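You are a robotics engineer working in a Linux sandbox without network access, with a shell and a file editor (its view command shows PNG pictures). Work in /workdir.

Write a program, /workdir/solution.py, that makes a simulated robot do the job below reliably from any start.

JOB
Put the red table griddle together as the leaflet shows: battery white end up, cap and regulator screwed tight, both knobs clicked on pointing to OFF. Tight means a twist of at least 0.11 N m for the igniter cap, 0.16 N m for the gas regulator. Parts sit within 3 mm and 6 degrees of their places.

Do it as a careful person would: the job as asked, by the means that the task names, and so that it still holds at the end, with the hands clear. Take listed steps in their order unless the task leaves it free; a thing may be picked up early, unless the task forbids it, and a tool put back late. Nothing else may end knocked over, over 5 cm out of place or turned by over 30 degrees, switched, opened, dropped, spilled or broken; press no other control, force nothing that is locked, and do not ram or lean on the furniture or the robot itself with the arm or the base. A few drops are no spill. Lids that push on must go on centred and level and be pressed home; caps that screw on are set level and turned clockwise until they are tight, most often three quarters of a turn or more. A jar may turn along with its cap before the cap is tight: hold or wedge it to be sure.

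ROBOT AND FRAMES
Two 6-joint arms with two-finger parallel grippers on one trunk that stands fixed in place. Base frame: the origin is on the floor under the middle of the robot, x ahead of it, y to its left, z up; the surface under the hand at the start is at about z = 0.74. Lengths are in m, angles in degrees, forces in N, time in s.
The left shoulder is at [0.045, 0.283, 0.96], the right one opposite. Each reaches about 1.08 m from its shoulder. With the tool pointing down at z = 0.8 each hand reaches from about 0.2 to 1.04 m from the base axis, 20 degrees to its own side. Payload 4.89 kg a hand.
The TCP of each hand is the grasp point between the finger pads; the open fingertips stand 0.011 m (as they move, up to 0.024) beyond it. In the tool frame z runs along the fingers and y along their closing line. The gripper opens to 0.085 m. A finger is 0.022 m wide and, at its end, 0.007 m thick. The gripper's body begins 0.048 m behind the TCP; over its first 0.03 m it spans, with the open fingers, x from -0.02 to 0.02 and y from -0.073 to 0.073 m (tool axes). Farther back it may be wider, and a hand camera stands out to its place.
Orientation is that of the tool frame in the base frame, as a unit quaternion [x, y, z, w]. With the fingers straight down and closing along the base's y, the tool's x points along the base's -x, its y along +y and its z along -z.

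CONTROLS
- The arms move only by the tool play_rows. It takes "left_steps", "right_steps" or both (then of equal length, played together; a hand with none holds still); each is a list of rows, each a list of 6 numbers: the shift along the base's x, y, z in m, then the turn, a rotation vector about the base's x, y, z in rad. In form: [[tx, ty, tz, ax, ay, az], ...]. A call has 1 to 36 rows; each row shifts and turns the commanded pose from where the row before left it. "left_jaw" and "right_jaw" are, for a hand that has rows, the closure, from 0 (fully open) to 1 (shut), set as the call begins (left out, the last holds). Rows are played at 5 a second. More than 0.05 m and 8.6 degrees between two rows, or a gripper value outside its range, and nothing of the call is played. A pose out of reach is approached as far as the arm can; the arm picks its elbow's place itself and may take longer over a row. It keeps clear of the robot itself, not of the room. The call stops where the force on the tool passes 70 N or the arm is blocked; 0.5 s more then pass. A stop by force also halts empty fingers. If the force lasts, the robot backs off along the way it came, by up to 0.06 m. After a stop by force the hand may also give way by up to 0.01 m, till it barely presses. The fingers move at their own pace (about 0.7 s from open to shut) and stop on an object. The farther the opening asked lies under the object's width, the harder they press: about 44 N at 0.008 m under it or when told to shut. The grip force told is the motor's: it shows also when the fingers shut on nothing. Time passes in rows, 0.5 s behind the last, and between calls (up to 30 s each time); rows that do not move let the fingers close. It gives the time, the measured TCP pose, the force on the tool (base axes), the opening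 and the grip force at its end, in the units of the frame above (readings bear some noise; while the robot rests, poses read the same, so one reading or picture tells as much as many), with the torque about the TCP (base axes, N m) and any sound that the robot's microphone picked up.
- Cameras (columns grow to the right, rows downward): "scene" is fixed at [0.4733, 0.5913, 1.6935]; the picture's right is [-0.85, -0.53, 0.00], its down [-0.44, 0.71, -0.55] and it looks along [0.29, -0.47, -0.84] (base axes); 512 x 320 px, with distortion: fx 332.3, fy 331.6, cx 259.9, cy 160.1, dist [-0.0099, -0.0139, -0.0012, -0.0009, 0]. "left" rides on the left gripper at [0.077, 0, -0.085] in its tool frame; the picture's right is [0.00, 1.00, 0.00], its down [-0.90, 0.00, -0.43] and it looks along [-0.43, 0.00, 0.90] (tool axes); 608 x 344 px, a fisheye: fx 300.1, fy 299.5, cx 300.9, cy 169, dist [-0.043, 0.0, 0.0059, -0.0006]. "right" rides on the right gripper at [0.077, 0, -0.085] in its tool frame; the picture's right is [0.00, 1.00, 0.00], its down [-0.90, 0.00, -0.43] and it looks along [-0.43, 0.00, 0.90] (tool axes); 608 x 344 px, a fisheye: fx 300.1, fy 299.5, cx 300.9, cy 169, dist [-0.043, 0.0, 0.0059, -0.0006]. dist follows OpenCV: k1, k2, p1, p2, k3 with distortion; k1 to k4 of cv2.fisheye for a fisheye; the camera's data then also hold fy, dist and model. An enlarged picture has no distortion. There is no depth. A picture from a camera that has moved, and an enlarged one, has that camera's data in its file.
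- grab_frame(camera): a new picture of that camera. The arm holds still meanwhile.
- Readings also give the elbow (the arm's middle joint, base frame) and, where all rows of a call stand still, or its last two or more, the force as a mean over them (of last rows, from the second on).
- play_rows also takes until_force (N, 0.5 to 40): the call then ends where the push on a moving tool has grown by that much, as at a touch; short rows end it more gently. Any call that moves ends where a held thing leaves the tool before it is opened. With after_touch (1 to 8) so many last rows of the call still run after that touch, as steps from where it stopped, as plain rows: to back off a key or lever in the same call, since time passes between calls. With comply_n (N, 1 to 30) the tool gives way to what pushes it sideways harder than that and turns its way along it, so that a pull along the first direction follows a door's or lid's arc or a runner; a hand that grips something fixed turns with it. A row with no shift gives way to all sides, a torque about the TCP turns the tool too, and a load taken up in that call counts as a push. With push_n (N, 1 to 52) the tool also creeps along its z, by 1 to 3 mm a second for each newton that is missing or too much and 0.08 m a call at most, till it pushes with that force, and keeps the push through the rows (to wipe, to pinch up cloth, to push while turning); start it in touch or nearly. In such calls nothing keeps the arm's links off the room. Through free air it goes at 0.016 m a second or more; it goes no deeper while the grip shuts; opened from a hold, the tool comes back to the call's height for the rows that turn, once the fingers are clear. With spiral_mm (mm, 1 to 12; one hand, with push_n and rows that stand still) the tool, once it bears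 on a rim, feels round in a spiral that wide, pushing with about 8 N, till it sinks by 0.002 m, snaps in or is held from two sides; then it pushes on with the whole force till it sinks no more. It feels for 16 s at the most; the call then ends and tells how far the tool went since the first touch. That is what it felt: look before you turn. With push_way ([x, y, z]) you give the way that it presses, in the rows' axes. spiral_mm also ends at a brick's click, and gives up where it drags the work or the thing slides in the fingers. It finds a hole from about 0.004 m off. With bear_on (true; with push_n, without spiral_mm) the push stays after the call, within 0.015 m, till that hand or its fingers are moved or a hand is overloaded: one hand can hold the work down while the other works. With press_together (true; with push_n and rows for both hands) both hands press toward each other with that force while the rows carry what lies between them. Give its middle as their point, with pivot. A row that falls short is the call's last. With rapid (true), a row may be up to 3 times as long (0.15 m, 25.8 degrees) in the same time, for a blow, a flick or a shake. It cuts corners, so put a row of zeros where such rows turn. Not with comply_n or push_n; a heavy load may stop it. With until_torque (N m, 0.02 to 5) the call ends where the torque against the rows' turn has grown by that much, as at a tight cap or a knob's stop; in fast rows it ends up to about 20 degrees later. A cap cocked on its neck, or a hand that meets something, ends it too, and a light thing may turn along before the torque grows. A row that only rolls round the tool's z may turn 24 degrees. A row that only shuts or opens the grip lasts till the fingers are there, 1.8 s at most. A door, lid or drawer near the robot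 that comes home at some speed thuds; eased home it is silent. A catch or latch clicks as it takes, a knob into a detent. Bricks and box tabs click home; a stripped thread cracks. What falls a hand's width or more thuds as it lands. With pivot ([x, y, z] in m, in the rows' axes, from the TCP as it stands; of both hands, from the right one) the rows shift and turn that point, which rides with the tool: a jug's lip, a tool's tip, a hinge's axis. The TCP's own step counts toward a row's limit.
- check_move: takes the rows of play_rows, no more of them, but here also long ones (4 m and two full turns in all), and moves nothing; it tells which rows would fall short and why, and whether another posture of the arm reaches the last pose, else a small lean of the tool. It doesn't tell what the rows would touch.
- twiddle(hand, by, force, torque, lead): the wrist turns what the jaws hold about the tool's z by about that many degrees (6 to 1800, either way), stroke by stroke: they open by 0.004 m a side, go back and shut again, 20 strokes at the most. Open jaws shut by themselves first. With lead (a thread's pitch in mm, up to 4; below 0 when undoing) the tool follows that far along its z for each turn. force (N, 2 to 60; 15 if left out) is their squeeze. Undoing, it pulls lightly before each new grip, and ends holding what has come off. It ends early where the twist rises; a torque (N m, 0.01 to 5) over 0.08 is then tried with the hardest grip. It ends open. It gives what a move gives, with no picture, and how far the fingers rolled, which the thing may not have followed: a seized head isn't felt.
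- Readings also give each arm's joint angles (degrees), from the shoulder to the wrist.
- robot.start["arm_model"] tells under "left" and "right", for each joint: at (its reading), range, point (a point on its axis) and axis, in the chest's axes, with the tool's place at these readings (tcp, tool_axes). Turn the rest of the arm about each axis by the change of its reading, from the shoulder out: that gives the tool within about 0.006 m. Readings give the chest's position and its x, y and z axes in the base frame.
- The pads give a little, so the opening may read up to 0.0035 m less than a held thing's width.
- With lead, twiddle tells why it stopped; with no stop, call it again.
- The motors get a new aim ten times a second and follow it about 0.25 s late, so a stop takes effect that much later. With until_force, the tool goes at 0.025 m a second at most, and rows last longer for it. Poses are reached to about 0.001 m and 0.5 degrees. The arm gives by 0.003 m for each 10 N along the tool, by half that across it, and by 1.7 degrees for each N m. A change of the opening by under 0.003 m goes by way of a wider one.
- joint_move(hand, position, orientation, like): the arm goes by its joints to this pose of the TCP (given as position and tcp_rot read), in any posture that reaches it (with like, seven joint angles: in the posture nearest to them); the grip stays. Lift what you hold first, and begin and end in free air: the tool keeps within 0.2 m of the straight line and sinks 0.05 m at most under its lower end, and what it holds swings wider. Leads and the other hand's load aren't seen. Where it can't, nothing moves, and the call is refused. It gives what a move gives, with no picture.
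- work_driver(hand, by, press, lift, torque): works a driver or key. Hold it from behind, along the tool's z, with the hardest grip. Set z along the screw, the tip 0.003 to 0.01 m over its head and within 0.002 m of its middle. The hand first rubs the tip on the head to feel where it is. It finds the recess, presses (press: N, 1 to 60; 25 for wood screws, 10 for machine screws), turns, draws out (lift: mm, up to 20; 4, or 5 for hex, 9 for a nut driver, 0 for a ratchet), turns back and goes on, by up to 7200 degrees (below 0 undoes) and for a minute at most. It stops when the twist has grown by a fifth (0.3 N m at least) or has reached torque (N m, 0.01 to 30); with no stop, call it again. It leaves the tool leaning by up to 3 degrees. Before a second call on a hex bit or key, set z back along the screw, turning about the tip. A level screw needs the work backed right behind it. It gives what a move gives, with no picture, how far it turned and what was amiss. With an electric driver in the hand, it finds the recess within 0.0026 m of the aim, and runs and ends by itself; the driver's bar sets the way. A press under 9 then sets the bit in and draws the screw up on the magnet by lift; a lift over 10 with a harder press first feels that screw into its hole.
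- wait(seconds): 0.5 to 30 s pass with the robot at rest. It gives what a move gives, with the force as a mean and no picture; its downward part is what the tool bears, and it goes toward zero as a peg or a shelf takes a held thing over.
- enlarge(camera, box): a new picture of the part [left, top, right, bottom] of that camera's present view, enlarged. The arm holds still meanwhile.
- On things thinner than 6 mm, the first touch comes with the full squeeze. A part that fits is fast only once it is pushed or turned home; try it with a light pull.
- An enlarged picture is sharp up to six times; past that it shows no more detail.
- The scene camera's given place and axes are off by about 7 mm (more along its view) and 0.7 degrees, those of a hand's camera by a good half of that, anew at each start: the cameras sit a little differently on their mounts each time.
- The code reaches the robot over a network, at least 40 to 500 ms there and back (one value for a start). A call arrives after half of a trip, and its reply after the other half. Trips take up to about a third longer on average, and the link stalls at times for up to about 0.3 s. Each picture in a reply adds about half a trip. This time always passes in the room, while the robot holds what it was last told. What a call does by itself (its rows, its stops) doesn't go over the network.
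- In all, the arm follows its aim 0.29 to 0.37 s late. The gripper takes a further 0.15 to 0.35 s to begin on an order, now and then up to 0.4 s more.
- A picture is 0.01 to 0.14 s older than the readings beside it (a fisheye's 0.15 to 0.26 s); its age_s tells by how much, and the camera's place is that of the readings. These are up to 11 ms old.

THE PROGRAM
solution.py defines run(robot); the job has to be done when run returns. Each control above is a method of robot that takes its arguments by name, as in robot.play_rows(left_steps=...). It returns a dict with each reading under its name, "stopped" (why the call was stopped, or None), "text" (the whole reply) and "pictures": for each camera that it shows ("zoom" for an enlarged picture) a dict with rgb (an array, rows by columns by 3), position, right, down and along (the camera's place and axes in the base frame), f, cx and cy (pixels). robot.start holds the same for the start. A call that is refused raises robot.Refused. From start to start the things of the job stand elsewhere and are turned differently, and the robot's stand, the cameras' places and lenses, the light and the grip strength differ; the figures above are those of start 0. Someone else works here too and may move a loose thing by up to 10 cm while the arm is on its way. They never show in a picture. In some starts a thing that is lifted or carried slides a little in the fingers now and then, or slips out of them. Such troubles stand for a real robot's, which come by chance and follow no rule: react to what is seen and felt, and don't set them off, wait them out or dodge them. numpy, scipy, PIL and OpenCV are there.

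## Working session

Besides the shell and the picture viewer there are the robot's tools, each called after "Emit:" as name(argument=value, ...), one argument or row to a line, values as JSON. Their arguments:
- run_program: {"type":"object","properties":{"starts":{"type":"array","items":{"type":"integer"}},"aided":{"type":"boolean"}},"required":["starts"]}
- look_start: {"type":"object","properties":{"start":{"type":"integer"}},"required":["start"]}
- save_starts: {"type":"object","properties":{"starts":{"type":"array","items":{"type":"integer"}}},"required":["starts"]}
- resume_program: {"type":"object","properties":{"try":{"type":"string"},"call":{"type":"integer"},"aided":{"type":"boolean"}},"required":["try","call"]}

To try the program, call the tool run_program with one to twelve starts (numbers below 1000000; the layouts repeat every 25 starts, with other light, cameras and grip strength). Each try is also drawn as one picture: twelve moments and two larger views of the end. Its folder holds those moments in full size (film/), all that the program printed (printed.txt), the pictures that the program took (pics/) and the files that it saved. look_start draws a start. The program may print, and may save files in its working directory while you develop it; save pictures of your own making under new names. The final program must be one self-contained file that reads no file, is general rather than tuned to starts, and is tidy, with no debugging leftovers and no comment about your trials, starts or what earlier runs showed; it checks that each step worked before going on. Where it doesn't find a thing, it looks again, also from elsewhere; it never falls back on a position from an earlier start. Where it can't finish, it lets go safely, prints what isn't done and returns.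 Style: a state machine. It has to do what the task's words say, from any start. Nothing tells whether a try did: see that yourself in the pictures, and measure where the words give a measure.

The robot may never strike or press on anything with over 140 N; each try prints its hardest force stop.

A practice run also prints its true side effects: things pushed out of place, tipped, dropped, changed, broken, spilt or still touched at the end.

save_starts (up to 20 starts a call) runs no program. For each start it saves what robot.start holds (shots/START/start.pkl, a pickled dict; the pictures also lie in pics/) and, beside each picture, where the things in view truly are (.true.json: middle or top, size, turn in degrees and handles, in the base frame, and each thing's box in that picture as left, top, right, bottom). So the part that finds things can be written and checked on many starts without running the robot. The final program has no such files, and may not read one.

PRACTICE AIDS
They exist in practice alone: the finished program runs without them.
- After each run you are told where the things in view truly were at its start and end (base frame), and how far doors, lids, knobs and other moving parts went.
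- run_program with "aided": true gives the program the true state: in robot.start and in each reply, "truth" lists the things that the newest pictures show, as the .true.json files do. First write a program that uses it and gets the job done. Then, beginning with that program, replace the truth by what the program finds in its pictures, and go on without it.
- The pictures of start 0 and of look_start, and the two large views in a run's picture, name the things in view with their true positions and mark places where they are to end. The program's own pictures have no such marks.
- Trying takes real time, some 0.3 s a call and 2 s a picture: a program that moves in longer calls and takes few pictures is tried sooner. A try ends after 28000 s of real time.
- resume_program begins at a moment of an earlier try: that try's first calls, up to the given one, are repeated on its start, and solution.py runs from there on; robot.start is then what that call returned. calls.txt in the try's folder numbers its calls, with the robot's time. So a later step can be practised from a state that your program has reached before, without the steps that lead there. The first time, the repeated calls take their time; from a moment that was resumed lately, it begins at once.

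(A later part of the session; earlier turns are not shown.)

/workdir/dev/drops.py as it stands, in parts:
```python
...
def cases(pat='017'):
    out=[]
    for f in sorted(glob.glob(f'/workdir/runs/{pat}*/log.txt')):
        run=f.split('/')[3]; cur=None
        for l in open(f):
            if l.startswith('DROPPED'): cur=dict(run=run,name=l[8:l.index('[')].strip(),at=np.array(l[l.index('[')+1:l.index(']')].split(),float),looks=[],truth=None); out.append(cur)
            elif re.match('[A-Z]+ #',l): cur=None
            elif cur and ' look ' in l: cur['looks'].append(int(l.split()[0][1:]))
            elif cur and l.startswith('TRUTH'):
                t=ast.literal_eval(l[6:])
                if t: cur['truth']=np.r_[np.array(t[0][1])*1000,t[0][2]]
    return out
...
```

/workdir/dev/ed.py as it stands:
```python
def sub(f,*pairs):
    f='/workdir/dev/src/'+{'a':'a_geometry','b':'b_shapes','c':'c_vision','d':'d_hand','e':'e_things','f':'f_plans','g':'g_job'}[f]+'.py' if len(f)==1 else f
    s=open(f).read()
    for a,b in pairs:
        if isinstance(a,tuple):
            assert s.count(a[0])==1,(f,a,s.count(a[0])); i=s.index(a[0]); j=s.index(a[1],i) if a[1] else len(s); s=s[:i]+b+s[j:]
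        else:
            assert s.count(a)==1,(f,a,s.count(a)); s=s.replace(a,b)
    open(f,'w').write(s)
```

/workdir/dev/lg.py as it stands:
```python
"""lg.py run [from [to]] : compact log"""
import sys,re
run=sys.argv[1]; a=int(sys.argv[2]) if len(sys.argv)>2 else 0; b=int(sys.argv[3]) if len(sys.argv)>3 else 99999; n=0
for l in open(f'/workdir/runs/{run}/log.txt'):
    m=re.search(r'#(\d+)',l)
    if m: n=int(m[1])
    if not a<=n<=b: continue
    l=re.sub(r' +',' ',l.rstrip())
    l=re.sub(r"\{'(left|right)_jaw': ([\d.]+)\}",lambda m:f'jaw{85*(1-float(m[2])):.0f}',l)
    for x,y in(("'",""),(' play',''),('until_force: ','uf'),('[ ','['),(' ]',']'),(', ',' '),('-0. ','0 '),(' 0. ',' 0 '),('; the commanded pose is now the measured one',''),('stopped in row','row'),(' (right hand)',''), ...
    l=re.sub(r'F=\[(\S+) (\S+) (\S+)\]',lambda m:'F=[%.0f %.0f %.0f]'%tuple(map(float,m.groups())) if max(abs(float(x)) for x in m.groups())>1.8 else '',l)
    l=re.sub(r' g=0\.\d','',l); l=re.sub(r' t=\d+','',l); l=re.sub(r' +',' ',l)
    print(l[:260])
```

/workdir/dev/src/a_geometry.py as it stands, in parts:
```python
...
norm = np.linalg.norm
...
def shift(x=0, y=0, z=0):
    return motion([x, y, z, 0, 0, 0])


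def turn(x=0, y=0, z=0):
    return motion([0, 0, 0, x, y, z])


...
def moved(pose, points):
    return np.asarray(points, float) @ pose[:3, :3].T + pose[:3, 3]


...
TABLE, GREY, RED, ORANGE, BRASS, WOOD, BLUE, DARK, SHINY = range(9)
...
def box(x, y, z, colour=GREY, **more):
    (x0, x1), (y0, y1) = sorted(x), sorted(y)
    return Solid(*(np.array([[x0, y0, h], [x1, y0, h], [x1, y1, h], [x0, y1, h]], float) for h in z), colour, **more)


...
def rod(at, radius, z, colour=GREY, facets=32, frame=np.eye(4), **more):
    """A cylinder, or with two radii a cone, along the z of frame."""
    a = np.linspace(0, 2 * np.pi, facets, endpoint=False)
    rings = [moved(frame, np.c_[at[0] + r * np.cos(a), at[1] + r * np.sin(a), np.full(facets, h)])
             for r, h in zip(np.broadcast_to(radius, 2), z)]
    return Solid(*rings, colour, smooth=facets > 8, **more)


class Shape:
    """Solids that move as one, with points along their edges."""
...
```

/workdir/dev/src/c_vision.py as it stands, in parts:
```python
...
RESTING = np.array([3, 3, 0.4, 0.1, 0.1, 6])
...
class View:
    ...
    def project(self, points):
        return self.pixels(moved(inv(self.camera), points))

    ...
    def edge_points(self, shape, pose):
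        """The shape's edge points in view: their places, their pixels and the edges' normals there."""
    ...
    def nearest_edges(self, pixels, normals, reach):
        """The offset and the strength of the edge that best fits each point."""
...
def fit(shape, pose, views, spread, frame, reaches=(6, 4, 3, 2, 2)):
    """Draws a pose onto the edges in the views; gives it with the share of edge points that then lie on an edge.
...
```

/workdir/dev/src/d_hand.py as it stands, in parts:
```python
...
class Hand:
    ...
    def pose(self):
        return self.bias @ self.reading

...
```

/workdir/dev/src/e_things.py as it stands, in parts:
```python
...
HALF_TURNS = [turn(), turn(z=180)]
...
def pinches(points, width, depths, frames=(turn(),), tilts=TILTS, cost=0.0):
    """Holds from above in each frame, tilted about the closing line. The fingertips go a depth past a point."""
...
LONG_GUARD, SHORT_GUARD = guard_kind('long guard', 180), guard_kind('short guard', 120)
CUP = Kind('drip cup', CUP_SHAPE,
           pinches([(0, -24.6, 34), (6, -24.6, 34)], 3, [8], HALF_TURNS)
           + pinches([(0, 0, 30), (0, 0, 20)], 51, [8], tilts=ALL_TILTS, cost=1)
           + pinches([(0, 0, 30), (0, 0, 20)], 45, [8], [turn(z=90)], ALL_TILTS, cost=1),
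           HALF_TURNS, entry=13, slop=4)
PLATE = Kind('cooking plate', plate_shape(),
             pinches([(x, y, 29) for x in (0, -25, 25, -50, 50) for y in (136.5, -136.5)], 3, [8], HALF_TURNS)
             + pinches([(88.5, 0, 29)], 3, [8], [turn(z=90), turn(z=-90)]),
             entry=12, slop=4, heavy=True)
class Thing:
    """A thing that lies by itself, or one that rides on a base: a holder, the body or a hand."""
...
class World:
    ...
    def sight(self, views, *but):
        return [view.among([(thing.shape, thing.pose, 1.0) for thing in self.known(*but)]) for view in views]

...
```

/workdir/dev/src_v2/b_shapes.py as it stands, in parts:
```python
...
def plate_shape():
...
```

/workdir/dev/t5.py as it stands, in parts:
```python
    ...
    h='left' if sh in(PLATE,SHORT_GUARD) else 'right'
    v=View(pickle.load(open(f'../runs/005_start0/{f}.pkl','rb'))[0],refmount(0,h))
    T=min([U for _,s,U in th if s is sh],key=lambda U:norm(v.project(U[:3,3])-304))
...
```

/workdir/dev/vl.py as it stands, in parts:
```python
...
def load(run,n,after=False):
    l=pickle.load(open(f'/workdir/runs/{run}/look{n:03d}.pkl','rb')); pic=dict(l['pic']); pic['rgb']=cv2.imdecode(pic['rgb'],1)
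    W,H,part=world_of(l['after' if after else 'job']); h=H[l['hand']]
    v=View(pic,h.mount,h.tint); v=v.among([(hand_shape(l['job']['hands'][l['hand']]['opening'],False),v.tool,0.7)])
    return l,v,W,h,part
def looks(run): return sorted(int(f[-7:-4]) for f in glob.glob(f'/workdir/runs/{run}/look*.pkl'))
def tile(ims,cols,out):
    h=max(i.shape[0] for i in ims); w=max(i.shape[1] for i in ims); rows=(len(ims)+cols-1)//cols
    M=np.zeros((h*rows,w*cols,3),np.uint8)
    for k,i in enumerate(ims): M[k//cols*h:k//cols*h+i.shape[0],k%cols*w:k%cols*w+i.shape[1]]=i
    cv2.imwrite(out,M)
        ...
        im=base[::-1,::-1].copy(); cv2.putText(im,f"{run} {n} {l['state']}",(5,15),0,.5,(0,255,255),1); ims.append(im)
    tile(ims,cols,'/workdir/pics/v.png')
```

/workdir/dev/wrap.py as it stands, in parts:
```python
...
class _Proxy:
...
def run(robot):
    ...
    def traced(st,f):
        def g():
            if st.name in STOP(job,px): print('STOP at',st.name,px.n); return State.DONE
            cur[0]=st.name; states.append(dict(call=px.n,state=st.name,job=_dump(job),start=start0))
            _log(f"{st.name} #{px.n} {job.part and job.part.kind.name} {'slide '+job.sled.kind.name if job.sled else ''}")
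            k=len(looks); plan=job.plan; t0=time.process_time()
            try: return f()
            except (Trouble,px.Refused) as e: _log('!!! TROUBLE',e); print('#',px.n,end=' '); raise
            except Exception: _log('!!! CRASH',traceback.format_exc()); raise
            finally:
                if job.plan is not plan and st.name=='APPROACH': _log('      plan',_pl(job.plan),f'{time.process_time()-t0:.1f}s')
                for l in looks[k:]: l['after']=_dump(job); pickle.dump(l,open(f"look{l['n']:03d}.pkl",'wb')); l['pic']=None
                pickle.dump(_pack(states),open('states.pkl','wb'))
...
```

```bash
cd /workdir/dev; export OMP_NUM_THREADS=1; cat > /tmp/t23.py <<'E'
import sys; sys.path.insert(0,'/workdir/dev')
from vl import *
def plate(p):
    z0,z1,zf,zt,t,sx,s0,s1,sz0,sz1,hx,hy,g0,g1=[p[k] for k in 'z0 z1 zf zt t sx s0 s1 sz0 sz1 hx hy g0 g1'.split()]
    solids=[box((-hx,hx),(-hy,hy),(z0,z1),DARK,creases=(True,False)),box((-hx,-hx+t),(-hy,hy),(z0,zf),DARK),
      box((hx-t,hx),(g1,hy),(z0,zt),DARK),box((hx-t,hx),(-hy,g0),(z0,zt),DARK),box((hx-1,sx),(s0,s1),(sz0,sz1))]
    for side in(1,-1):
        solids.append(box((-hx,hx),((hy-t)*side,hy*side),(z0,zt),DARK))
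        solids+=[rod((72*end,122*side),4,(0,z0),DARK,facets=12) for end in(1,-1)]
    return Shape(solids,3)
P=dict(z0=14,z1=18,zf=24,zt=38,t=3,sx=112,s0=-117,s1=-87,sz0=14,sz1=18,hx=90,hy=138,g0=-117,g1=-87)
groups=[]
for run in('023_start4','023_start5','023_start6','023_start7','022_start0','022_start2'):
    L=[n for n in looks(run) if n<20]
    vs=[load(run,n,True) for n in L]; vs=[x for x in vs if x[0]['hand']=='left']
    W=vs[-1][2]; pl=W.parts[-1]; groups.append((W.sight([x[1] for x in vs],pl),pl.pose))
for ns in((380,383),(415,418),(387,390),(421,424)):
    vs=[load('024_start4',n,True) for n in ns]; W=vs[-1][2]; pl=W.parts[-1]; groups.append((W.sight([vs[0][1],vs[1][1]],pl),pl.pose@shift(2*(ns[0] in(380,415)))))
def ev(p,refit=True):
    sh=plate(p); out=[]
    for k,(vs,T) in enumerate(groups):
        T,s=fit(sh,T,vs,RESTING,shift(*moved(T,sh.centre)),(3,2,2)); r=[]
        for v in vs:
            pts,uv,nn=v.edge_points(sh,T)
            if len(pts): o,g=v.nearest_edges(uv,nn,2); r.append(np.where(g>2.4,np.exp(-o**2/.8),0))
        out.append(np.concatenate(r).mean())
        if refit=='keep': groups[k]=(vs,T)
    return np.array(out)
print(ev(P,'keep').round(2)); print([g[1][:3,3].round(1) for g in groups])
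for k in P:
    print(k,[(P[k]+d,round(float(ev(dict(P,**{k:P[k]+d})).mean()),3)) for d in(-1.5,-.75,-.35,0,.35,.75,1.5)],flush=True)
E
timeout 550 python /tmp/t23.py
```

```text
[0.78 0.51 0.81 0.57 0.59 0.58 0.56 0.54 0.61 0.64]
[array([735.7, 406.7, 739.1]), array([729.4, 437.7, 738.7]), array([737.7, 430.4, 739.4]), array([717.3, 441.4, 740.1]), array([725. , 441.3, 739.9]), array([733.1, 463.2, 739.3]), array([737.3, 405.6, 739.3]), array([739.2, 402.9, 739.7]), array([736. , 405.6, 738.5]), array([737.2, 403.5, 739.4])]
z0 [(12.5, 0.613), (13.25, 0.621), (13.65, 0.627), (14, 0.626), (14.35, 0.631), (14.75, 0.633), (15.5, 0.635)]
z1 [(16.5, 0.631), (17.25, 0.628), (17.65, 0.63), (18, 0.626), (18.35, 0.626), (18.75, 0.625), (19.5, 0.624)]
zf [(22.5, 0.638), (23.25, 0.633), (23.65, 0.63), (24, 0.626), (24.35, 0.626), (24.75, 0.62), (25.5, 0.611)]
zt [(36.5, 0.606), (37.25, 0.624), (37.65, 0.627), (38, 0.626), (38.35, 0.625), (38.75, 0.616), (39.5, 0.575)]
t [(1.5, 0.512), (2.25, 0.555), (2.65, 0.594), (3, 0.626), (3.35, 0.662), (3.75, 0.608), (4.5, 0.477)]
sx [(110.5, 0.62), (111.25, 0.624), (111.65, 0.625), (112, 0.626), (112.35, 0.626), (112.75, 0.624), (113.5, 0.618)]
s0 [(-118.5, 0.623), (-117.75, 0.626), (-117.35, 0.626), (-117, 0.626), (-116.65, 0.625), (-116.25, 0.623), (-115.5, 0.622)]
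s1 [(-88.5, 0.629), (-87.75, 0.629), (-87.35, 0.628), (-87, 0.626), (-86.65, 0.625), (-86.25, 0.625), (-85.5, 0.625)]
sz0 [(12.5, 0.624), (13.25, 0.625), (13.65, 0.626), (14, 0.626), (14.35, 0.626), (14.75, 0.626), (15.5, 0.626)]
sz1 [(16.5, 0.626), (17.25, 0.627), (17.65, 0.626), (18, 0.626), (18.35, 0.628), (18.75, 0.626), (19.5, 0.624)]
hx [(88.5, 0.601), (89.25, 0.607), (89.65, 0.633), (90, 0.626), (90.35, 0.599), (90.75, 0.567), (91.5, 0.56)]
hy [(136.5, 0.591), (137.25, 0.608), (137.65, 0.62), (138, 0.626), (138.35, 0.619), (138.75, 0.591), (139.5, 0.56)]
g0 [(-118.5, 0.627), (-117.75, 0.631), (-117.35, 0.63), (-117, 0.626), (-116.65, 0.625), (-116.25, 0.624), (-115.5, 0.626)]
g1 [(-88.5, 0.624), (-87.75, 0.628), (-87.35, 0.627), (-87, 0.626), (-86.65, 0.624), (-86.25, 0.623), (-85.5, 0.621)]
```

```bash
cd /workdir/dev; export OMP_NUM_THREADS=1; python - <<'E'
from ed import sub
sub('b',(("def plate_shape():","ALONG_X"),'''def plate_shape():
    solids = [
        box((-89.8, 89.8), (-138, 138), (14.3, 17.7), DARK, creases=(True, False)),
        box((-89.8, -86.4), (-138, 138), (14.3, 23.3), DARK),
        box((86.4, 89.8), (-87.5, 138), (14.3, 37.8), DARK),
        box((86.4, 89.8), (-138, -117.5), (14.3, 37.8), DARK),
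        box((89, 112), (-117.5, -87.5), (14.3, 17.7))]
    for side in (1, -1):
        solids.append(box((-89.8, 89.8), (134.6 * side, 138 * side), (14.3, 37.8), DARK))
        solids += [rod((72 * end, 122 * side), 4, (0, 14.3), DARK, facets=12) for end in (1, -1)]
    return Shape(solids, 3)


'''))
sub('e',("for y in (136.5, -136.5)], 3, [8], HALF_TURNS)","for y in (136.3, -136.3)], 3.6, [8], HALF_TURNS)"),("pinches([(88.5, 0, 29)], 3, [8], [turn(z=90), turn(z=-90)]),\n             entry=12, slop=4","pinches([(88.1, 0, 29)], 3.6, [8], [turn(z=90), turn(z=-90)]),\n             entry=14, slop=6"),("Thing(PLATE, shift(z=70))","Thing(PLATE, shift(z=68))"))
E
grep -n "confirm drip cup" ../runs/02[234]_*/log.txt | awk '{print $1,$5}' | sed 's/..\/runs\///;s/\/log.txt//' | tr '\n' ';' | cut -c1-3000
cat > /tmp/t24.py <<'E'
import sys; sys.path.insert(0,'/workdir/dev')
from vl import *
ims=[]
for run in('023_start4','023_start5','023_start6','023_start7','024_start4'):
  for n in looks(run):
    l=pickle.load(open(f'/workdir/runs/{run}/look{n:03d}.pkl','rb'))
    f=[x for x in l['fits'] if x[0]=='drip cup']
    if f and l['state'] in('APPROACH','CHECK','INSPECT','GRASP') and len(ims)<24 and (run!='024_start4' or n<375):
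        l,v,W,h,part=load(run,n,True); T=f[-1][1]; c=v.project(moved(T,CUP.shape.centre)); r=v.focal*45/norm(v.eye-moved(T,CUP.shape.centre)); s=125/r
        M=np.array([[s,0,125-s*c[0]],[0,s,125-s*c[1]]]); im=cv2.warpAffine(np.uint8(np.clip(v.rgb[...,::-1]*1.3,0,255)),M,(250,250),flags=cv2.INTER_CUBIC); raw=im.copy()
        P,uv,nn=W.sight([v],W.parts[-2])[0].edge_points(CUP.shape,T)
        for u in uv: cv2.circle(im,tuple(((u*s+M[:,2])*16).astype(int)),10,(255,0,255),-1,cv2.LINE_AA,4)
        im=np.hstack([raw[::-1,::-1],im[::-1,::-1]]).copy(); cv2.putText(im,f"{run[2:]} {n} {l['state']} {f[-1][2]:.2f}",(3,12),0,.45,(0,255,255),1); ims.append(im)
tile(ims,3,'/workdir/pics/v.png')
E
python /tmp/t24.py
```

```text
022_start1:201: m=0.90;022_start1:660: m=0.82;022_start1:668: m=0.81;022_start1:690: m=0.88;022_start1:695: m=0.84;022_start1:703: m=0.76;022_start1:724: m=0.92;022_start1:729: m=0.85;022_start1:737: m=0.79;022_start1:759: m=0.90;022_start1:764: m=0.79;022_start1:772: m=0.75;022_start1:794: m=0.94;022_start1:799: m=0.79;022_start1:807: m=0.77;022_start1:829: m=0.92;022_start1:834: m=0.79;022_start1:842: m=0.78;022_start1:864: m=0.91;022_start1:869: m=0.85;022_start1:877: m=0.78;022_start1:900: m=0.89;022_start1:905: m=0.85;022_start1:913: m=0.77;022_start1:934: m=0.91;022_start1:939: m=0.82;022_start1:947: m=0.78;022_start1:968: m=0.91;022_start1:973: m=0.77;022_start1:981: m=0.76;022_start1:1002: m=0.92;022_start2:63: m=0.80;022_start3:262: m=0.81;022_start3:320: m=0.81;022_start3:375: m=0.81;022_start3:430: m=0.80;022_start3:523: m=0.80;022_start3:585: m=0.81;022_start3:614: m=0.79;022_start3:641: m=0.79;023_start4:450: m=0.78;023_start4:458: m=0.77;023_start4:465: m=0.79;023_start4:482: m=0.76;023_start5:60: m=0.73;023_start5:90: m=0.73;023_start5:568: m=0.73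;023_start5:576: m=0.74;023_start5:583: m=0.70;023_start5:598: m=0.65;023_start5:612: m=0.71;023_start6:601: m=0.81;023_start6:609: m=0.80;023_start6:617: m=0.80;023_start6:631: m=0.80;023_start7:285: m=0.84;023_start7:561: m=0.79;023_start7:569: m=0.87;023_start7:592: m=0.84;023_start7:600: m=0.76;023_start7:608: m=0.77;023_start7:620: m=0.77;024_start4:30: m=0.43;024_start4:40: m=0.72;024_start4:64: m=0.77;024_start4:72: m=0.73;024_start4:80: m=0.81;024_start4:95: m=0.59;024_start4:104: m=0.78;024_start4:124: m=0.59;024_start4:132: m=0.52;024_start4:243: m=0.78;024_start4:256: m=0.88;024_start4:319: m=0.87;024_start4:380: m=0.85;024_start4:442: m=0.88;024_start4:504: m=0.84;024_start4:567: m=0.88;024_start4:629: m=0.86;024_start4:690: m=0.85;024_start4:752: m=0.87;024_start4:813: m=0.85;024_start4:874: m=0.88;024_start4:935: m=0.84;
```

View /workdir/pics/v.png

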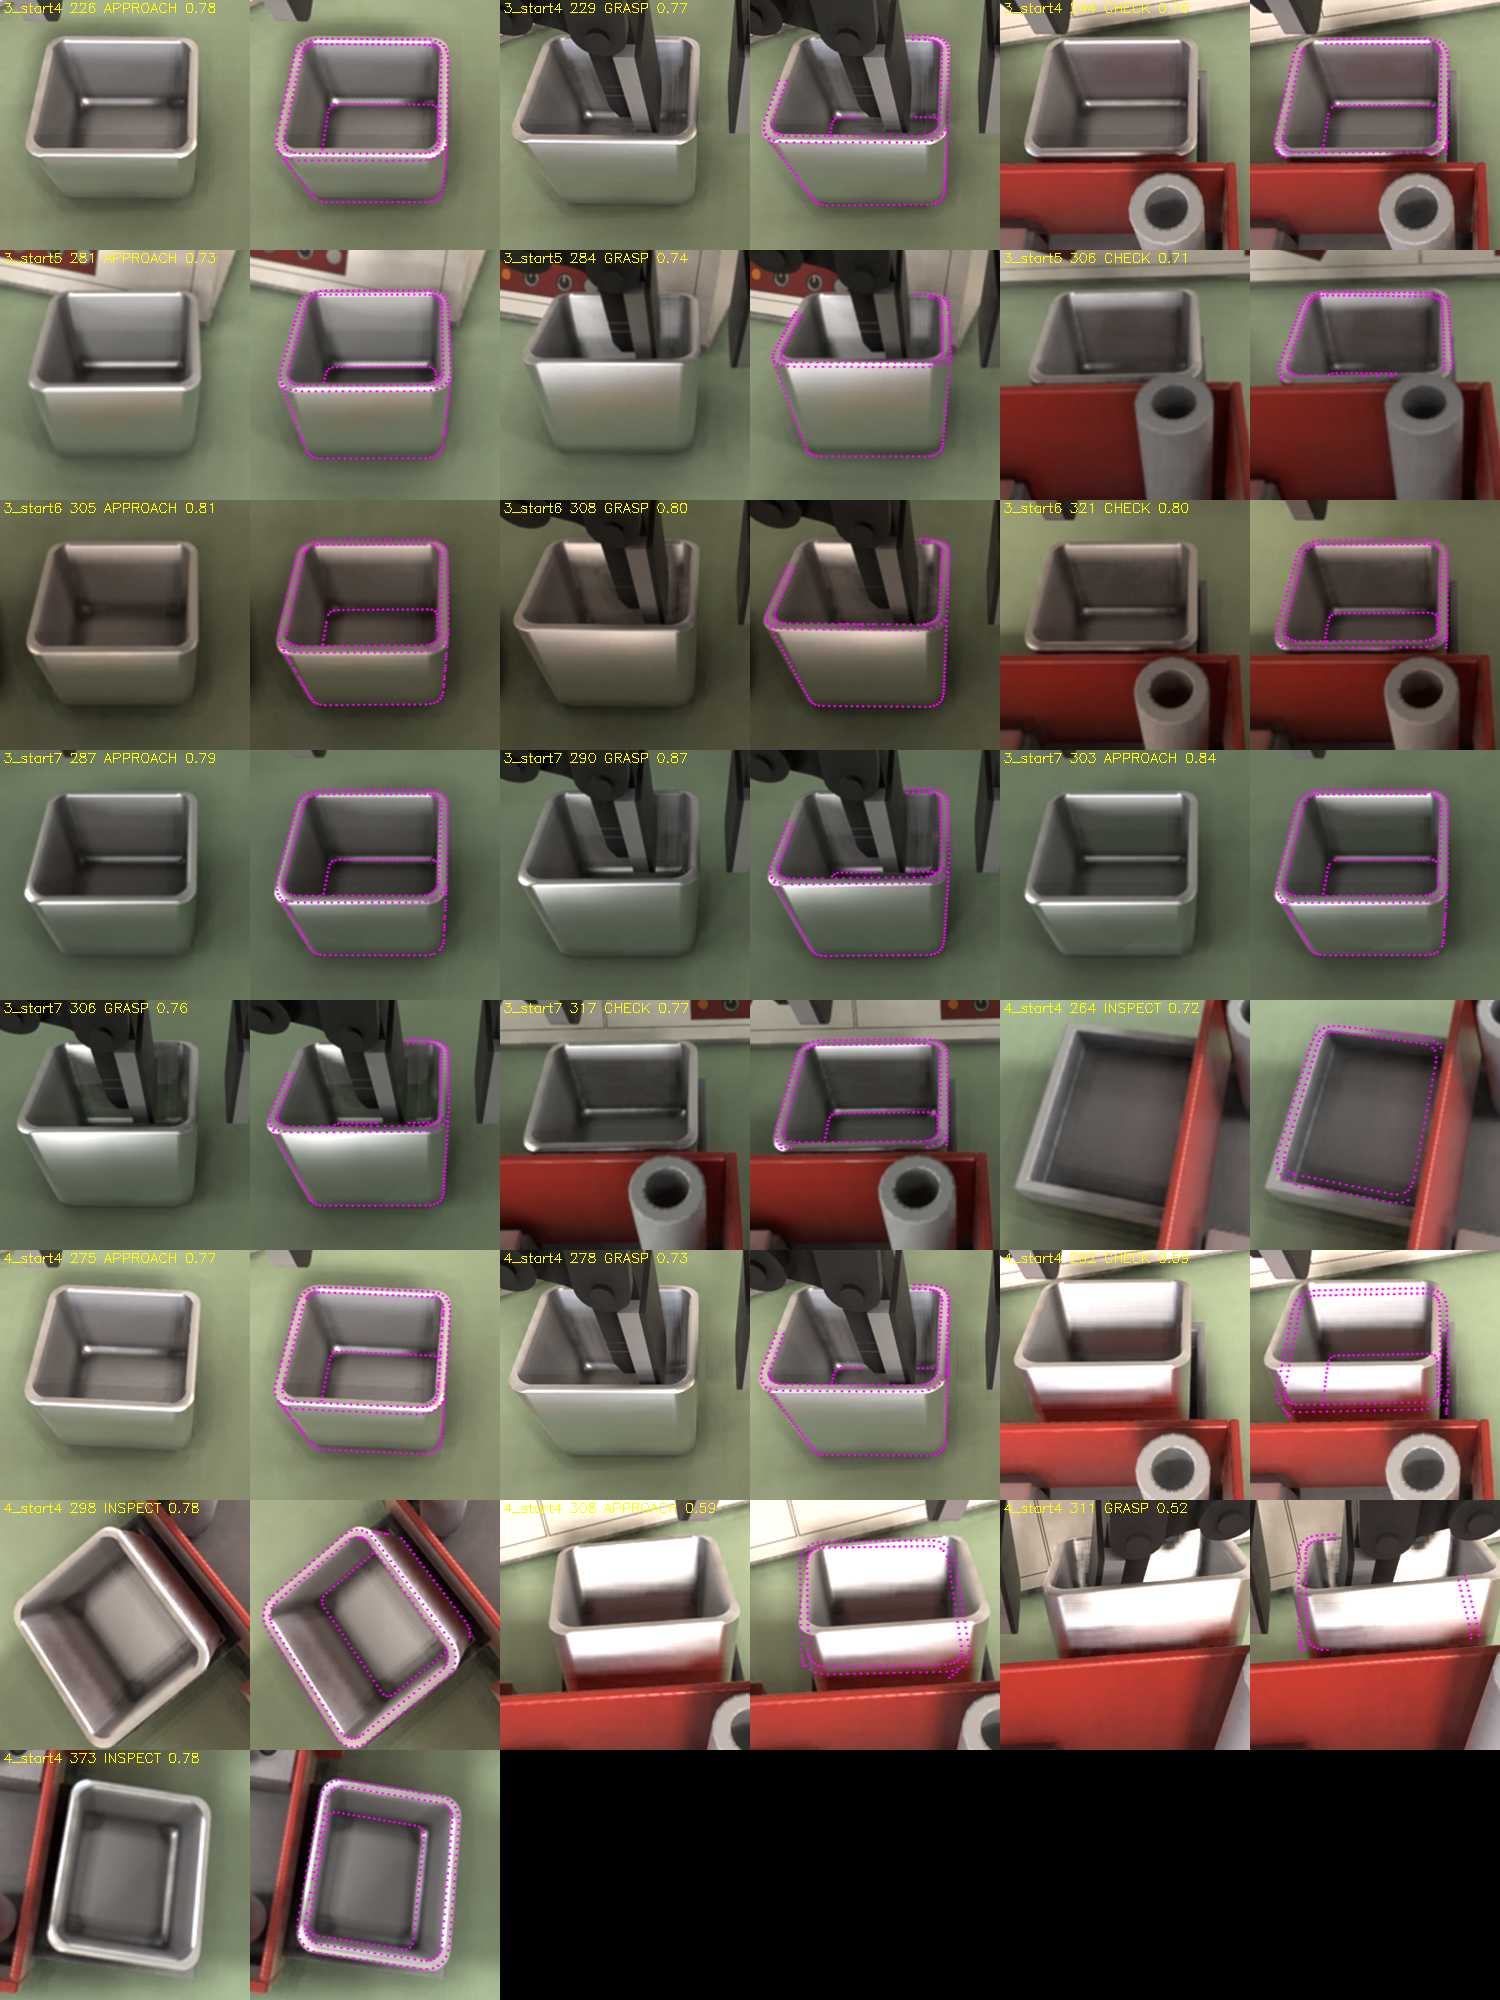

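```bash
cd /workdir/dev; export OMP_NUM_THREADS=1; python lg.py 024_start4 272 373 | grep -v "look\b" | cut -c1-200; python lg.py 023_start4 226 245 | cut -c1-200
```

```text
 confirm body m=0.86 d=[0.3 -0.1 0.2 0 0 -0.1] at [790. 79. 741.] 0.8s
 confirm battery holder m=0.97 d=[-1. -1.4 -0.1 0 0 0.6] at [939. -174. 740.] 0.4s
 huntT drip cup m=0.57 at [909. -20. 771.] up [0.4 0.9 0.17] 7.2s
 hunt drip cup m=0.68 at [975. -282. 760.] up [0 0 1.] 3.5s
 huntT drip cup m=0.77 at [975. -280. 760.] up [0. 0 1.] 16.6s
 huntT drip cup m=0.75 at [975. -282. 760.] up [0. 0 -1.] 11.3s
 huntT drip cup m=0.77 at [975. -281. 760.] up [0 0 1.] 9.8s
CHOOSE #272 drip cup
APPROACH #272 drip cup
 #273 l n=11 p=[619.8 397.9 1039.5] w=85.4
 #274 r n=10 jaw60 p=[965.6 -300.9 848.4] w=60.4
 confirm drip cup m=0.77 d=[-0.2 -1.1 0 0 0. -2.6] at [976. -280. 739.] 0.2s
 plan SEAT [r w3+20 c1.0 lean8 hd-16 at[966. -304. 791.]] -> [r w3+9 c0.7 lean8 hd3 at[911. -41. 817.]] 0.7s
APPROACH #275 drip cup
 plan SEAT [r w3+20 c1.1 lean8 hd-18 at[966. -302. 791.]] -> [r w3+9 c0.7 lean8 hd3 at[911. -41. 817.]] 0.1s
GRASP #275 drip cup
 #276 r n=1 jaw23 p=[965.4 -301.5 848.3] w=23.3
 #277 r n=12 {uf6} p=[963.4 -302.9 789.7] w=23.3
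 confirm drip cup m=0.73 d=[-1.5 0.1 0 0. 0 -0.6] at [977. -280. 739.] 0.2s
 #279 r n=1 p=[964.8 -301. 790.5] w=23.3
 #280 r n=1 jaw0 p=[964.9 -301. 791.4] w=3.3 g=15.4
CARRY #280 drip cup
 #281 r n=16 p=[910.9 -40.7 889.1] w=2.8 g=15.0
AIM #281 drip cup
 confirm body m=0.84 d=[0.7 -1.4 0 0 0 0.1] at [791. 78. 741.] 0.8s
 confirm drip cup m=0.81 d=[1.9 -0.1 -1.3 0 -0.3 0.2] at [915. -17. 836.] 0.1s
SEAT #282 drip cup
 #283 r n=1 p=[909.8 -41.2 889.2] w=2.8 g=14.7
 #284 r n=11 {uf6} p=[908.5 -42.5 835.4] w=2.8 g=15.3
 #285 r n=1 p=[908.8 -41.5 835.3] w=2.8 g=14.9
 #286 r n=1 p=[909.8 -41.9 835.2] w=2.8 g=15.5
 #287 r n=10 {uf4} p=[909.8 -42.2 828.8] w=3.3 g=15.7 ["row 7: the force on the tool changed by as much as was asked; the commanded pose now lies on the rows line as far along as t"]
 #288 r n=4 {push_n: 8 spiral_mm: 3 } p=[913.9 -39.6 821.8] w=3.3 g=15.2 [the right tool went since the first touch: [0.0041 0.0024 -0.0066] row 4: it sank and bears again or is held from two sides]
RELEASE #288 drip cup
 #289 r n=1 jaw14 p=[913.9 -39.5 821.9] w=12.8
 #290 r n=2 p=[914.2 -38.8 836.1] w=12.8
 #291 r n=1 jaw60 p=[915.5 -38.9 864.3] w=59.8
CHECK #291 drip cup
 confirm body m=0.81 d=[0.4 0.1 0 0 0 0.2] at [791. 78. 741.] 0.9s
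 confirm drip cup m=0.59 d=[0.4 -0.6 0 0.2 0.4 0.] at [914. -18. 766.] 0.2s
INSPECT #292 drip cup
 #293 r n=13 jaw85 p=[884.5 7.5 902.6] w=85.3
 #295 r n=15 jaw85 p=[916.7 -54.2 902.2] w=85.3
 #297 r n=15 jaw85 p=[874. -59. 896.5] w=85.3
 confirm body m=0.79 d=[0.3 0 -0.5 0 0. -0.2] at [791. 78. 740.] 1.9s
 confirm drip cup m=0.78 d=[-3.9 1.6 6.1 -0.7 17.7 -0.4] at [910. -17. 771.] 0.8s
!!! TROUBLE the drip cup does not sit in its place
RECOVER #298 drip cup
 #299 r n=1 jaw85 p=[874.2 -58.8 895.8] w=85.3
 #300 r n=2 p=[873.9 -58.7 921.6] w=85.3
LOOK_AROUND #300 drip cup
 #301 r n=4 jaw85 p=[893.3 -66.2 898.7] w=85.3
 #303 r n=15 jaw85 p=[917.5 -34.5 907.2] w=85.3
 #305 r n=15 jaw85 p=[881.1 16. 901.3] w=85.3
 confirm body m=0.88 d=[-0.3 0.3 0.2 0 0. 0.1] at [791. 78. 740.] 0.7s
 confirm guard block m=0.94 d=[1.4 0.6 0 0 0 -0.1] at [955. 425. 740.] 0.4s
 confirm battery holder m=0.95 d=[0.7 1.4 -0.1 0 0 -0.1] at [941. -174. 740.] 0.4s
 huntT drip cup m=0.63 at [925. -10. 779.] up [0.21 0.16 0.97] 6.1s
CHOOSE #306 drip cup
APPROACH #306 drip cup
 #307 r n=17 jaw60 p=[915.8 1.5 867.] w=60.5
 confirm drip cup m=0.59 d=[-0.1 -0.2 0.1 0.3 0.3 1.5] at [929. -7. 759.] 0.3s
 plan STAGE [r w3+20 c3.4 lean15 hd3 at[918. 10. 811.]] -> [r w3+9 c0.0 lean0 hd15 at[709. -181. 789.]] 1.5s
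APPROACH #308 drip cup
 plan STAGE [r w3+20 c3.8 lean15 hd5 at[917. 9. 811.]] -> [r w3+9 c0.0 lean0 hd15 at[709. -181. 789.]] 1.1s
GRASP #308 drip cup
 #309 r n=1 jaw23 p=[916.8 1.4 867.1] w=23.2
 #310 r n=12 {uf6} p=[917.7 9.9 812.1] w=23.2
 confirm drip cup m=0.52 d=[-0.2 -0.2 0.1 0.3 0.2 1.4] at [929. -7. 759.] 0.3s
 #312 r n=1 p=[915.6 10. 812.6] w=23.2
 #313 r n=1 jaw0 p=[916.3 6.1 814.3] F=[0 -8 4] w=5.6 g=18.6
!!! TROUBLE the drip cup is not in the fingers as it should be
RECOVER #313 drip cup
 #314 r n=1 jaw15 p=[916.4 3.6 817.7] w=15.9
 #315 r n=4 p=[913.9 3.7 864.4] w=15.9
!!! TROUBLE the right hand fell short: out of reach
RECOVER #315 drip cup
 #316 r n=1 jaw26 p=[913.9 3.7 864.7] w=26.1
 #317 r n=2 p=[915.5 0.7 889.8] w=26.1
LOOK_AROUND #317 drip cup
 #318 r n=11 jaw85 p=[897. 14.8 903.7] w=85.1
 #320 r n=15 jaw85 p=[926.6 -45.9 902.2] w=85.1
 #322 r n=15 jaw85 p=[886.2 -52.5 895.8] w=85.1
 confirm guard block m=0.92 d=[0.2 -0.1 -0.1 0 0 -0.] at [955. 425. 740.] 0.4s
 confirm battery holder m=0.97 d=[-0.1 0.2 -0.1 0 0. 0.3] at [941. -174. 740.] 0.4s
 huntT drip cup m=0.66 at [913. -17. 785.] up [0 1. -0.] 6.2s
CHOOSE #323 drip cup
APPROACH #323 drip cup
 plan none 6.3s
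APPROACH #323 body slide body
 #324 r n=18 p=[618.8 -398.1 1039.1] w=85.1
 #325 l n=13 jaw60 p=[700.9 73.6 884.7] w=60.3
 confirm body m=0.85 d=[-1.4 0.4 0.1 0 0. -0.1] at [790. 78. 740.] 0.3s
 plan SLIDE [l w3+20 c1.2 lean0 hd-87 at[703. 73. 818.]] -> [l w3+9 c2.9 lean0 hd-87 at[685. 56. 818.]] 0.7s
APPROACH #326 body slide body
 plan SLIDE [l w3+20 c1.2 lean0 hd-87 at[701. 74. 818.]] -> [l w3+9 c2.9 lean0 hd-87 at[684. 56. 818.]] 0.1s
GRASP #326 body slide body
 #327 l n=1 jaw23 p=[702.8 75.1 884.7] w=23.0
 #328 l n=14 {uf6} p=[702.4 72.9 816.6] w=23.0
 confirm body m=0.46 d=[-0.2 0.4 0.1 0 0. 0.] at [789. 79. 740.] 1.1s
!!! TROUBLE the body is not between the fingers
RECOVER #329 body slide body
 #330 l n=1 jaw33 p=[702.4 72.7 816.7] w=33.2
 #331 l n=4 p=[702.9 73.3 870.3] w=33.2
LOOK_AROUND #331 body slide body
 #332 l n=2 jaw85 p=[772.6 34.4 900.] w=85.1
 #334 l n=15 jaw85 p=[821.4 76.7 900.4] w=85.1
 #336 l n=15 jaw85 p=[770.2 122.5 901.2] w=85.1
 confirm body m=0.83 d=[0. 0.7 -0.1 0 0. -0.] at [790. 79. 740.] 2.0s
 confirm cooking plate m=0.61 d=[-0.2 1.4 0 0 0 0.1] at [736. 408. 739.] 1.4s
 hunt cooking plate m=0.59 at [746. 408. 759.] up [0. 0 1.] 8.6s
 huntT cooking plate m=0.62 at [747. 408. 759.] up [0. 0 1.] 38.4s
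 huntT cooking plate m=0.62 at [747. 408. 759.] up [0. 0 1.] 26.7s
 huntT cooking plate m=0.43 at [728. 349. 759.] up [0 0 -1.] 25.3s
SURVEY #337 body slide body
 #338 l n=15 p=[622.7 401.1 1039.3] w=85.1
 #339 r n=7 jaw85 p=[838.2 -236. 1011.2] w=85.1
 #341 r n=4 jaw85 p=[699.6 -222.9 1013.4] w=85.1
 #343 r n=5 p=[620.2 -397.1 1041.5] w=85.1
 #344 l n=5 jaw85 p=[839.1 397.6 1009.8] w=85.1
 #346 l n=4 jaw85 p=[701. 419. 1011.3] w=85.1
 #348 l n=8 jaw85 p=[723.9 101.9 1010.8] w=85.1
 confirm body m=0.86 d=[0.1 -0.3 -0.1 0 0. 0.1] at [790. 79. 740.] 0.7s
 confirm guard block m=0.98 d=[-1.7 0.1 -0.2 0 0 -0.] at [954. 425. 739.] 0.4s
 confirm battery holder m=0.95 d=[0.1 -0.9 0 0 0 0.2] at [940. -174. 740.] 0.3s
 hunt cooking plate m=0.93 at [746. 407. 759.] up [0 0 1.] 7.3s
 hunt cooking plate m=0.33 at [1275. -321. 759.] up [0 0 1.] 4.9s
CHOOSE #349 body slide body
LOOK_AROUND #349 drip cup
 #350 l n=15 jaw85 p=[865.9 -42.5 898.7] w=85.1
 #352 l n=15 jaw85 p=[922.7 2.4 904.2] w=85.1
 #354 l n=15 jaw85 p=[893.6 33.7 896.5] w=85.1
 confirm body m=0.82 d=[0 0.3 0.2 0 0 -0.1] at [790. 79. 740.] 1.9s
 confirm guard block m=0.43 d=[0.3 1.2 0 0 0 0.1] at [954. 426. 739.] 1.3s
 confirm battery holder m=0.95 d=[-0.7 -0.7 -0.1 0 0 -0.4] at [939. -174. 740.] 0.4s
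 huntT drip cup m=0.65 at [913. -17. 785.] up [0. 0 1.] 6.6s
 hunt guard block m=0.41 at [954. 425. 750.] up [0 0 1.] 8.5s
SURVEY #355 drip cup
 #356 l n=15 p=[620.7 399.6 1039.7] w=85.1
 #357 r n=7 jaw85 p=[838.1 -240. 1008.9] w=85.1
 #359 r n=4 jaw85 p=[702.3 -218.4 1012.6] w=85.1
 #361 r n=5 p=[618.3 -397.6 1041.6] w=85.1
 #362 l n=5 jaw85 p=[843.1 404.2 1011.7] w=85.1
 #364 l n=4 jaw85 p=[698.9 417.3 1009.6] w=85.1
 #366 l n=8 jaw85 p=[721.5 99.9 1011.3] w=85.1
 confirm body m=0.86 d=[-0.4 -0.7 -0.3 0 0 0.] at [789. 78. 740.] 0.7s
 confirm cooking plate m=0.97 d=[0.5 -0.3 -0.5 0 0 -0.] at [736. 407. 739.] 0.4s
 confirm battery holder m=0.92 d=[0.5 1.5 0 0 0 0.4] at [941. -174. 740.] 0.2s
 hunt guard block m=0.98 at [953. 425. 750.] up [0 0 1.] 8.5s
CHOOSE #367 drip cup
INSPECT #367 drip cup
 #368 l n=15 jaw85 p=[865.9 -42.7 898.5] w=85.1
 #370 l n=15 jaw85 p=[921.4 2.2 904.1] w=85.1
 #372 l n=15 jaw85 p=[893. 33.5 896.7] w=85.1
 confirm body m=0.85 d=[0.4 0.8 0.3 0 0. -0.] at [790. 79. 740.] 2.2s
 confirm drip cup m=0.78 d=[-0.6 -0.4 0.3 -0.3 2.4 -1.3] at [912. -17. 766.] 1.6s
CHOOSE #373 drip cup
OVERVIEW #373 cooking plate
 #226 look r
 confirm drip cup m=0.78 d=[-0.2 -0.2 0 0 0 0.1] at [976. -280. 739.] 0.3s
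 plan SEAT [r w3+20 c1.1 lean8 hd-18 at[966. -302. 791.]] -> [r w3+9 c0.7 lean8 hd3 at[911. -41. 816.]] 0.7s
APPROACH #226 drip cup
 plan SEAT [r w3+20 c1.1 lean8 hd-18 at[966. -302. 791.]] -> [r w3+9 c0.7 lean8 hd3 at[911. -41. 816.]] 0.1s
GRASP #226 drip cup
 #227 r n=1 jaw23 p=[965. -301.1 846.9] w=22.7
 #228 r n=12 {uf6} p=[965.6 -301.3 790.5] w=22.7
 #229 look r
 confirm drip cup m=0.77 d=[-1.3 0.4 0 0 0 0.7] at [977. -280. 739.] 0.3s
 #230 r n=1 jaw0 p=[965.6 -301.2 791.3] w=3.5 g=15.4
CARRY #230 drip cup
 #231 r n=16 p=[910.6 -40.1 888.2] w=2.8 g=15.1
AIM #231 drip cup
 #232 look r
 confirm body m=0.86 d=[1.5 -1.1 0 0 0 0.] at [791. 78. 740.] 0.3s
 confirm drip cup m=0.79 d=[2.1 0 -1. 0 -0.6 0.2] at [914. -17. 835.] 0.2s
SEAT #232 drip cup
 #233 r n=1 p=[911. -41.2 888.2] w=2.8 g=14.6
 #234 r n=11 {uf6} p=[910.4 -41.4 835.] w=2.8 g=15.4
 #235 r n=1 p=[911.6 -40.9 834.4] w=2.8 g=15.4
 #236 r n=1 p=[911.2 -41.9 835.4] w=2.8 g=15.4
 #237 r n=1 p=[911.5 -40.7 834.6] w=2.8 g=15.3
 #238 r n=1 p=[910.2 -41.2 834.7] w=2.8 g=15.3
 #239 r n=10 {uf4} p=[911.1 -41. 825.1] w=3.1 g=15.5 ["row 8: the force on the tool changed by as much as was asked; the commanded pose now lies on the rows line as far along as t"]
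 #240 r n=4 {push_n: 8 spiral_mm: 3 } p=[912. -41.5 816.7] w=3.1 g=15.3 [the right tool went since the first touch: [0.0009 -0.0006 -0.0081] row 4: it sank and bears again or is held from two sides]
RELEASE #240 drip cup
 #241 r n=1 jaw13 p=[912. -41.5 816.8] w=12.7
 #242 r n=2 p=[911.9 -41.7 834.] w=12.7
 #243 r n=1 jaw60 p=[912. -42.6 862.6] w=60.4
CHECK #243 drip cup
 #244 look r
 confirm body m=0.86 d=[0. 0 0 0 0. 0.2] at [791. 78. 740.] 0.3s
 confirm drip cup m=0.76 d=[-0.7 -0.1 0 1.1 -0.5 0.1] at [914. -18. 765.] 0.2s
CHOOSE #244 drip cup
APPROACH #244 cooking plate
 #245 r n=13 p=[619. -397.8 1041.9] w=60.4
```

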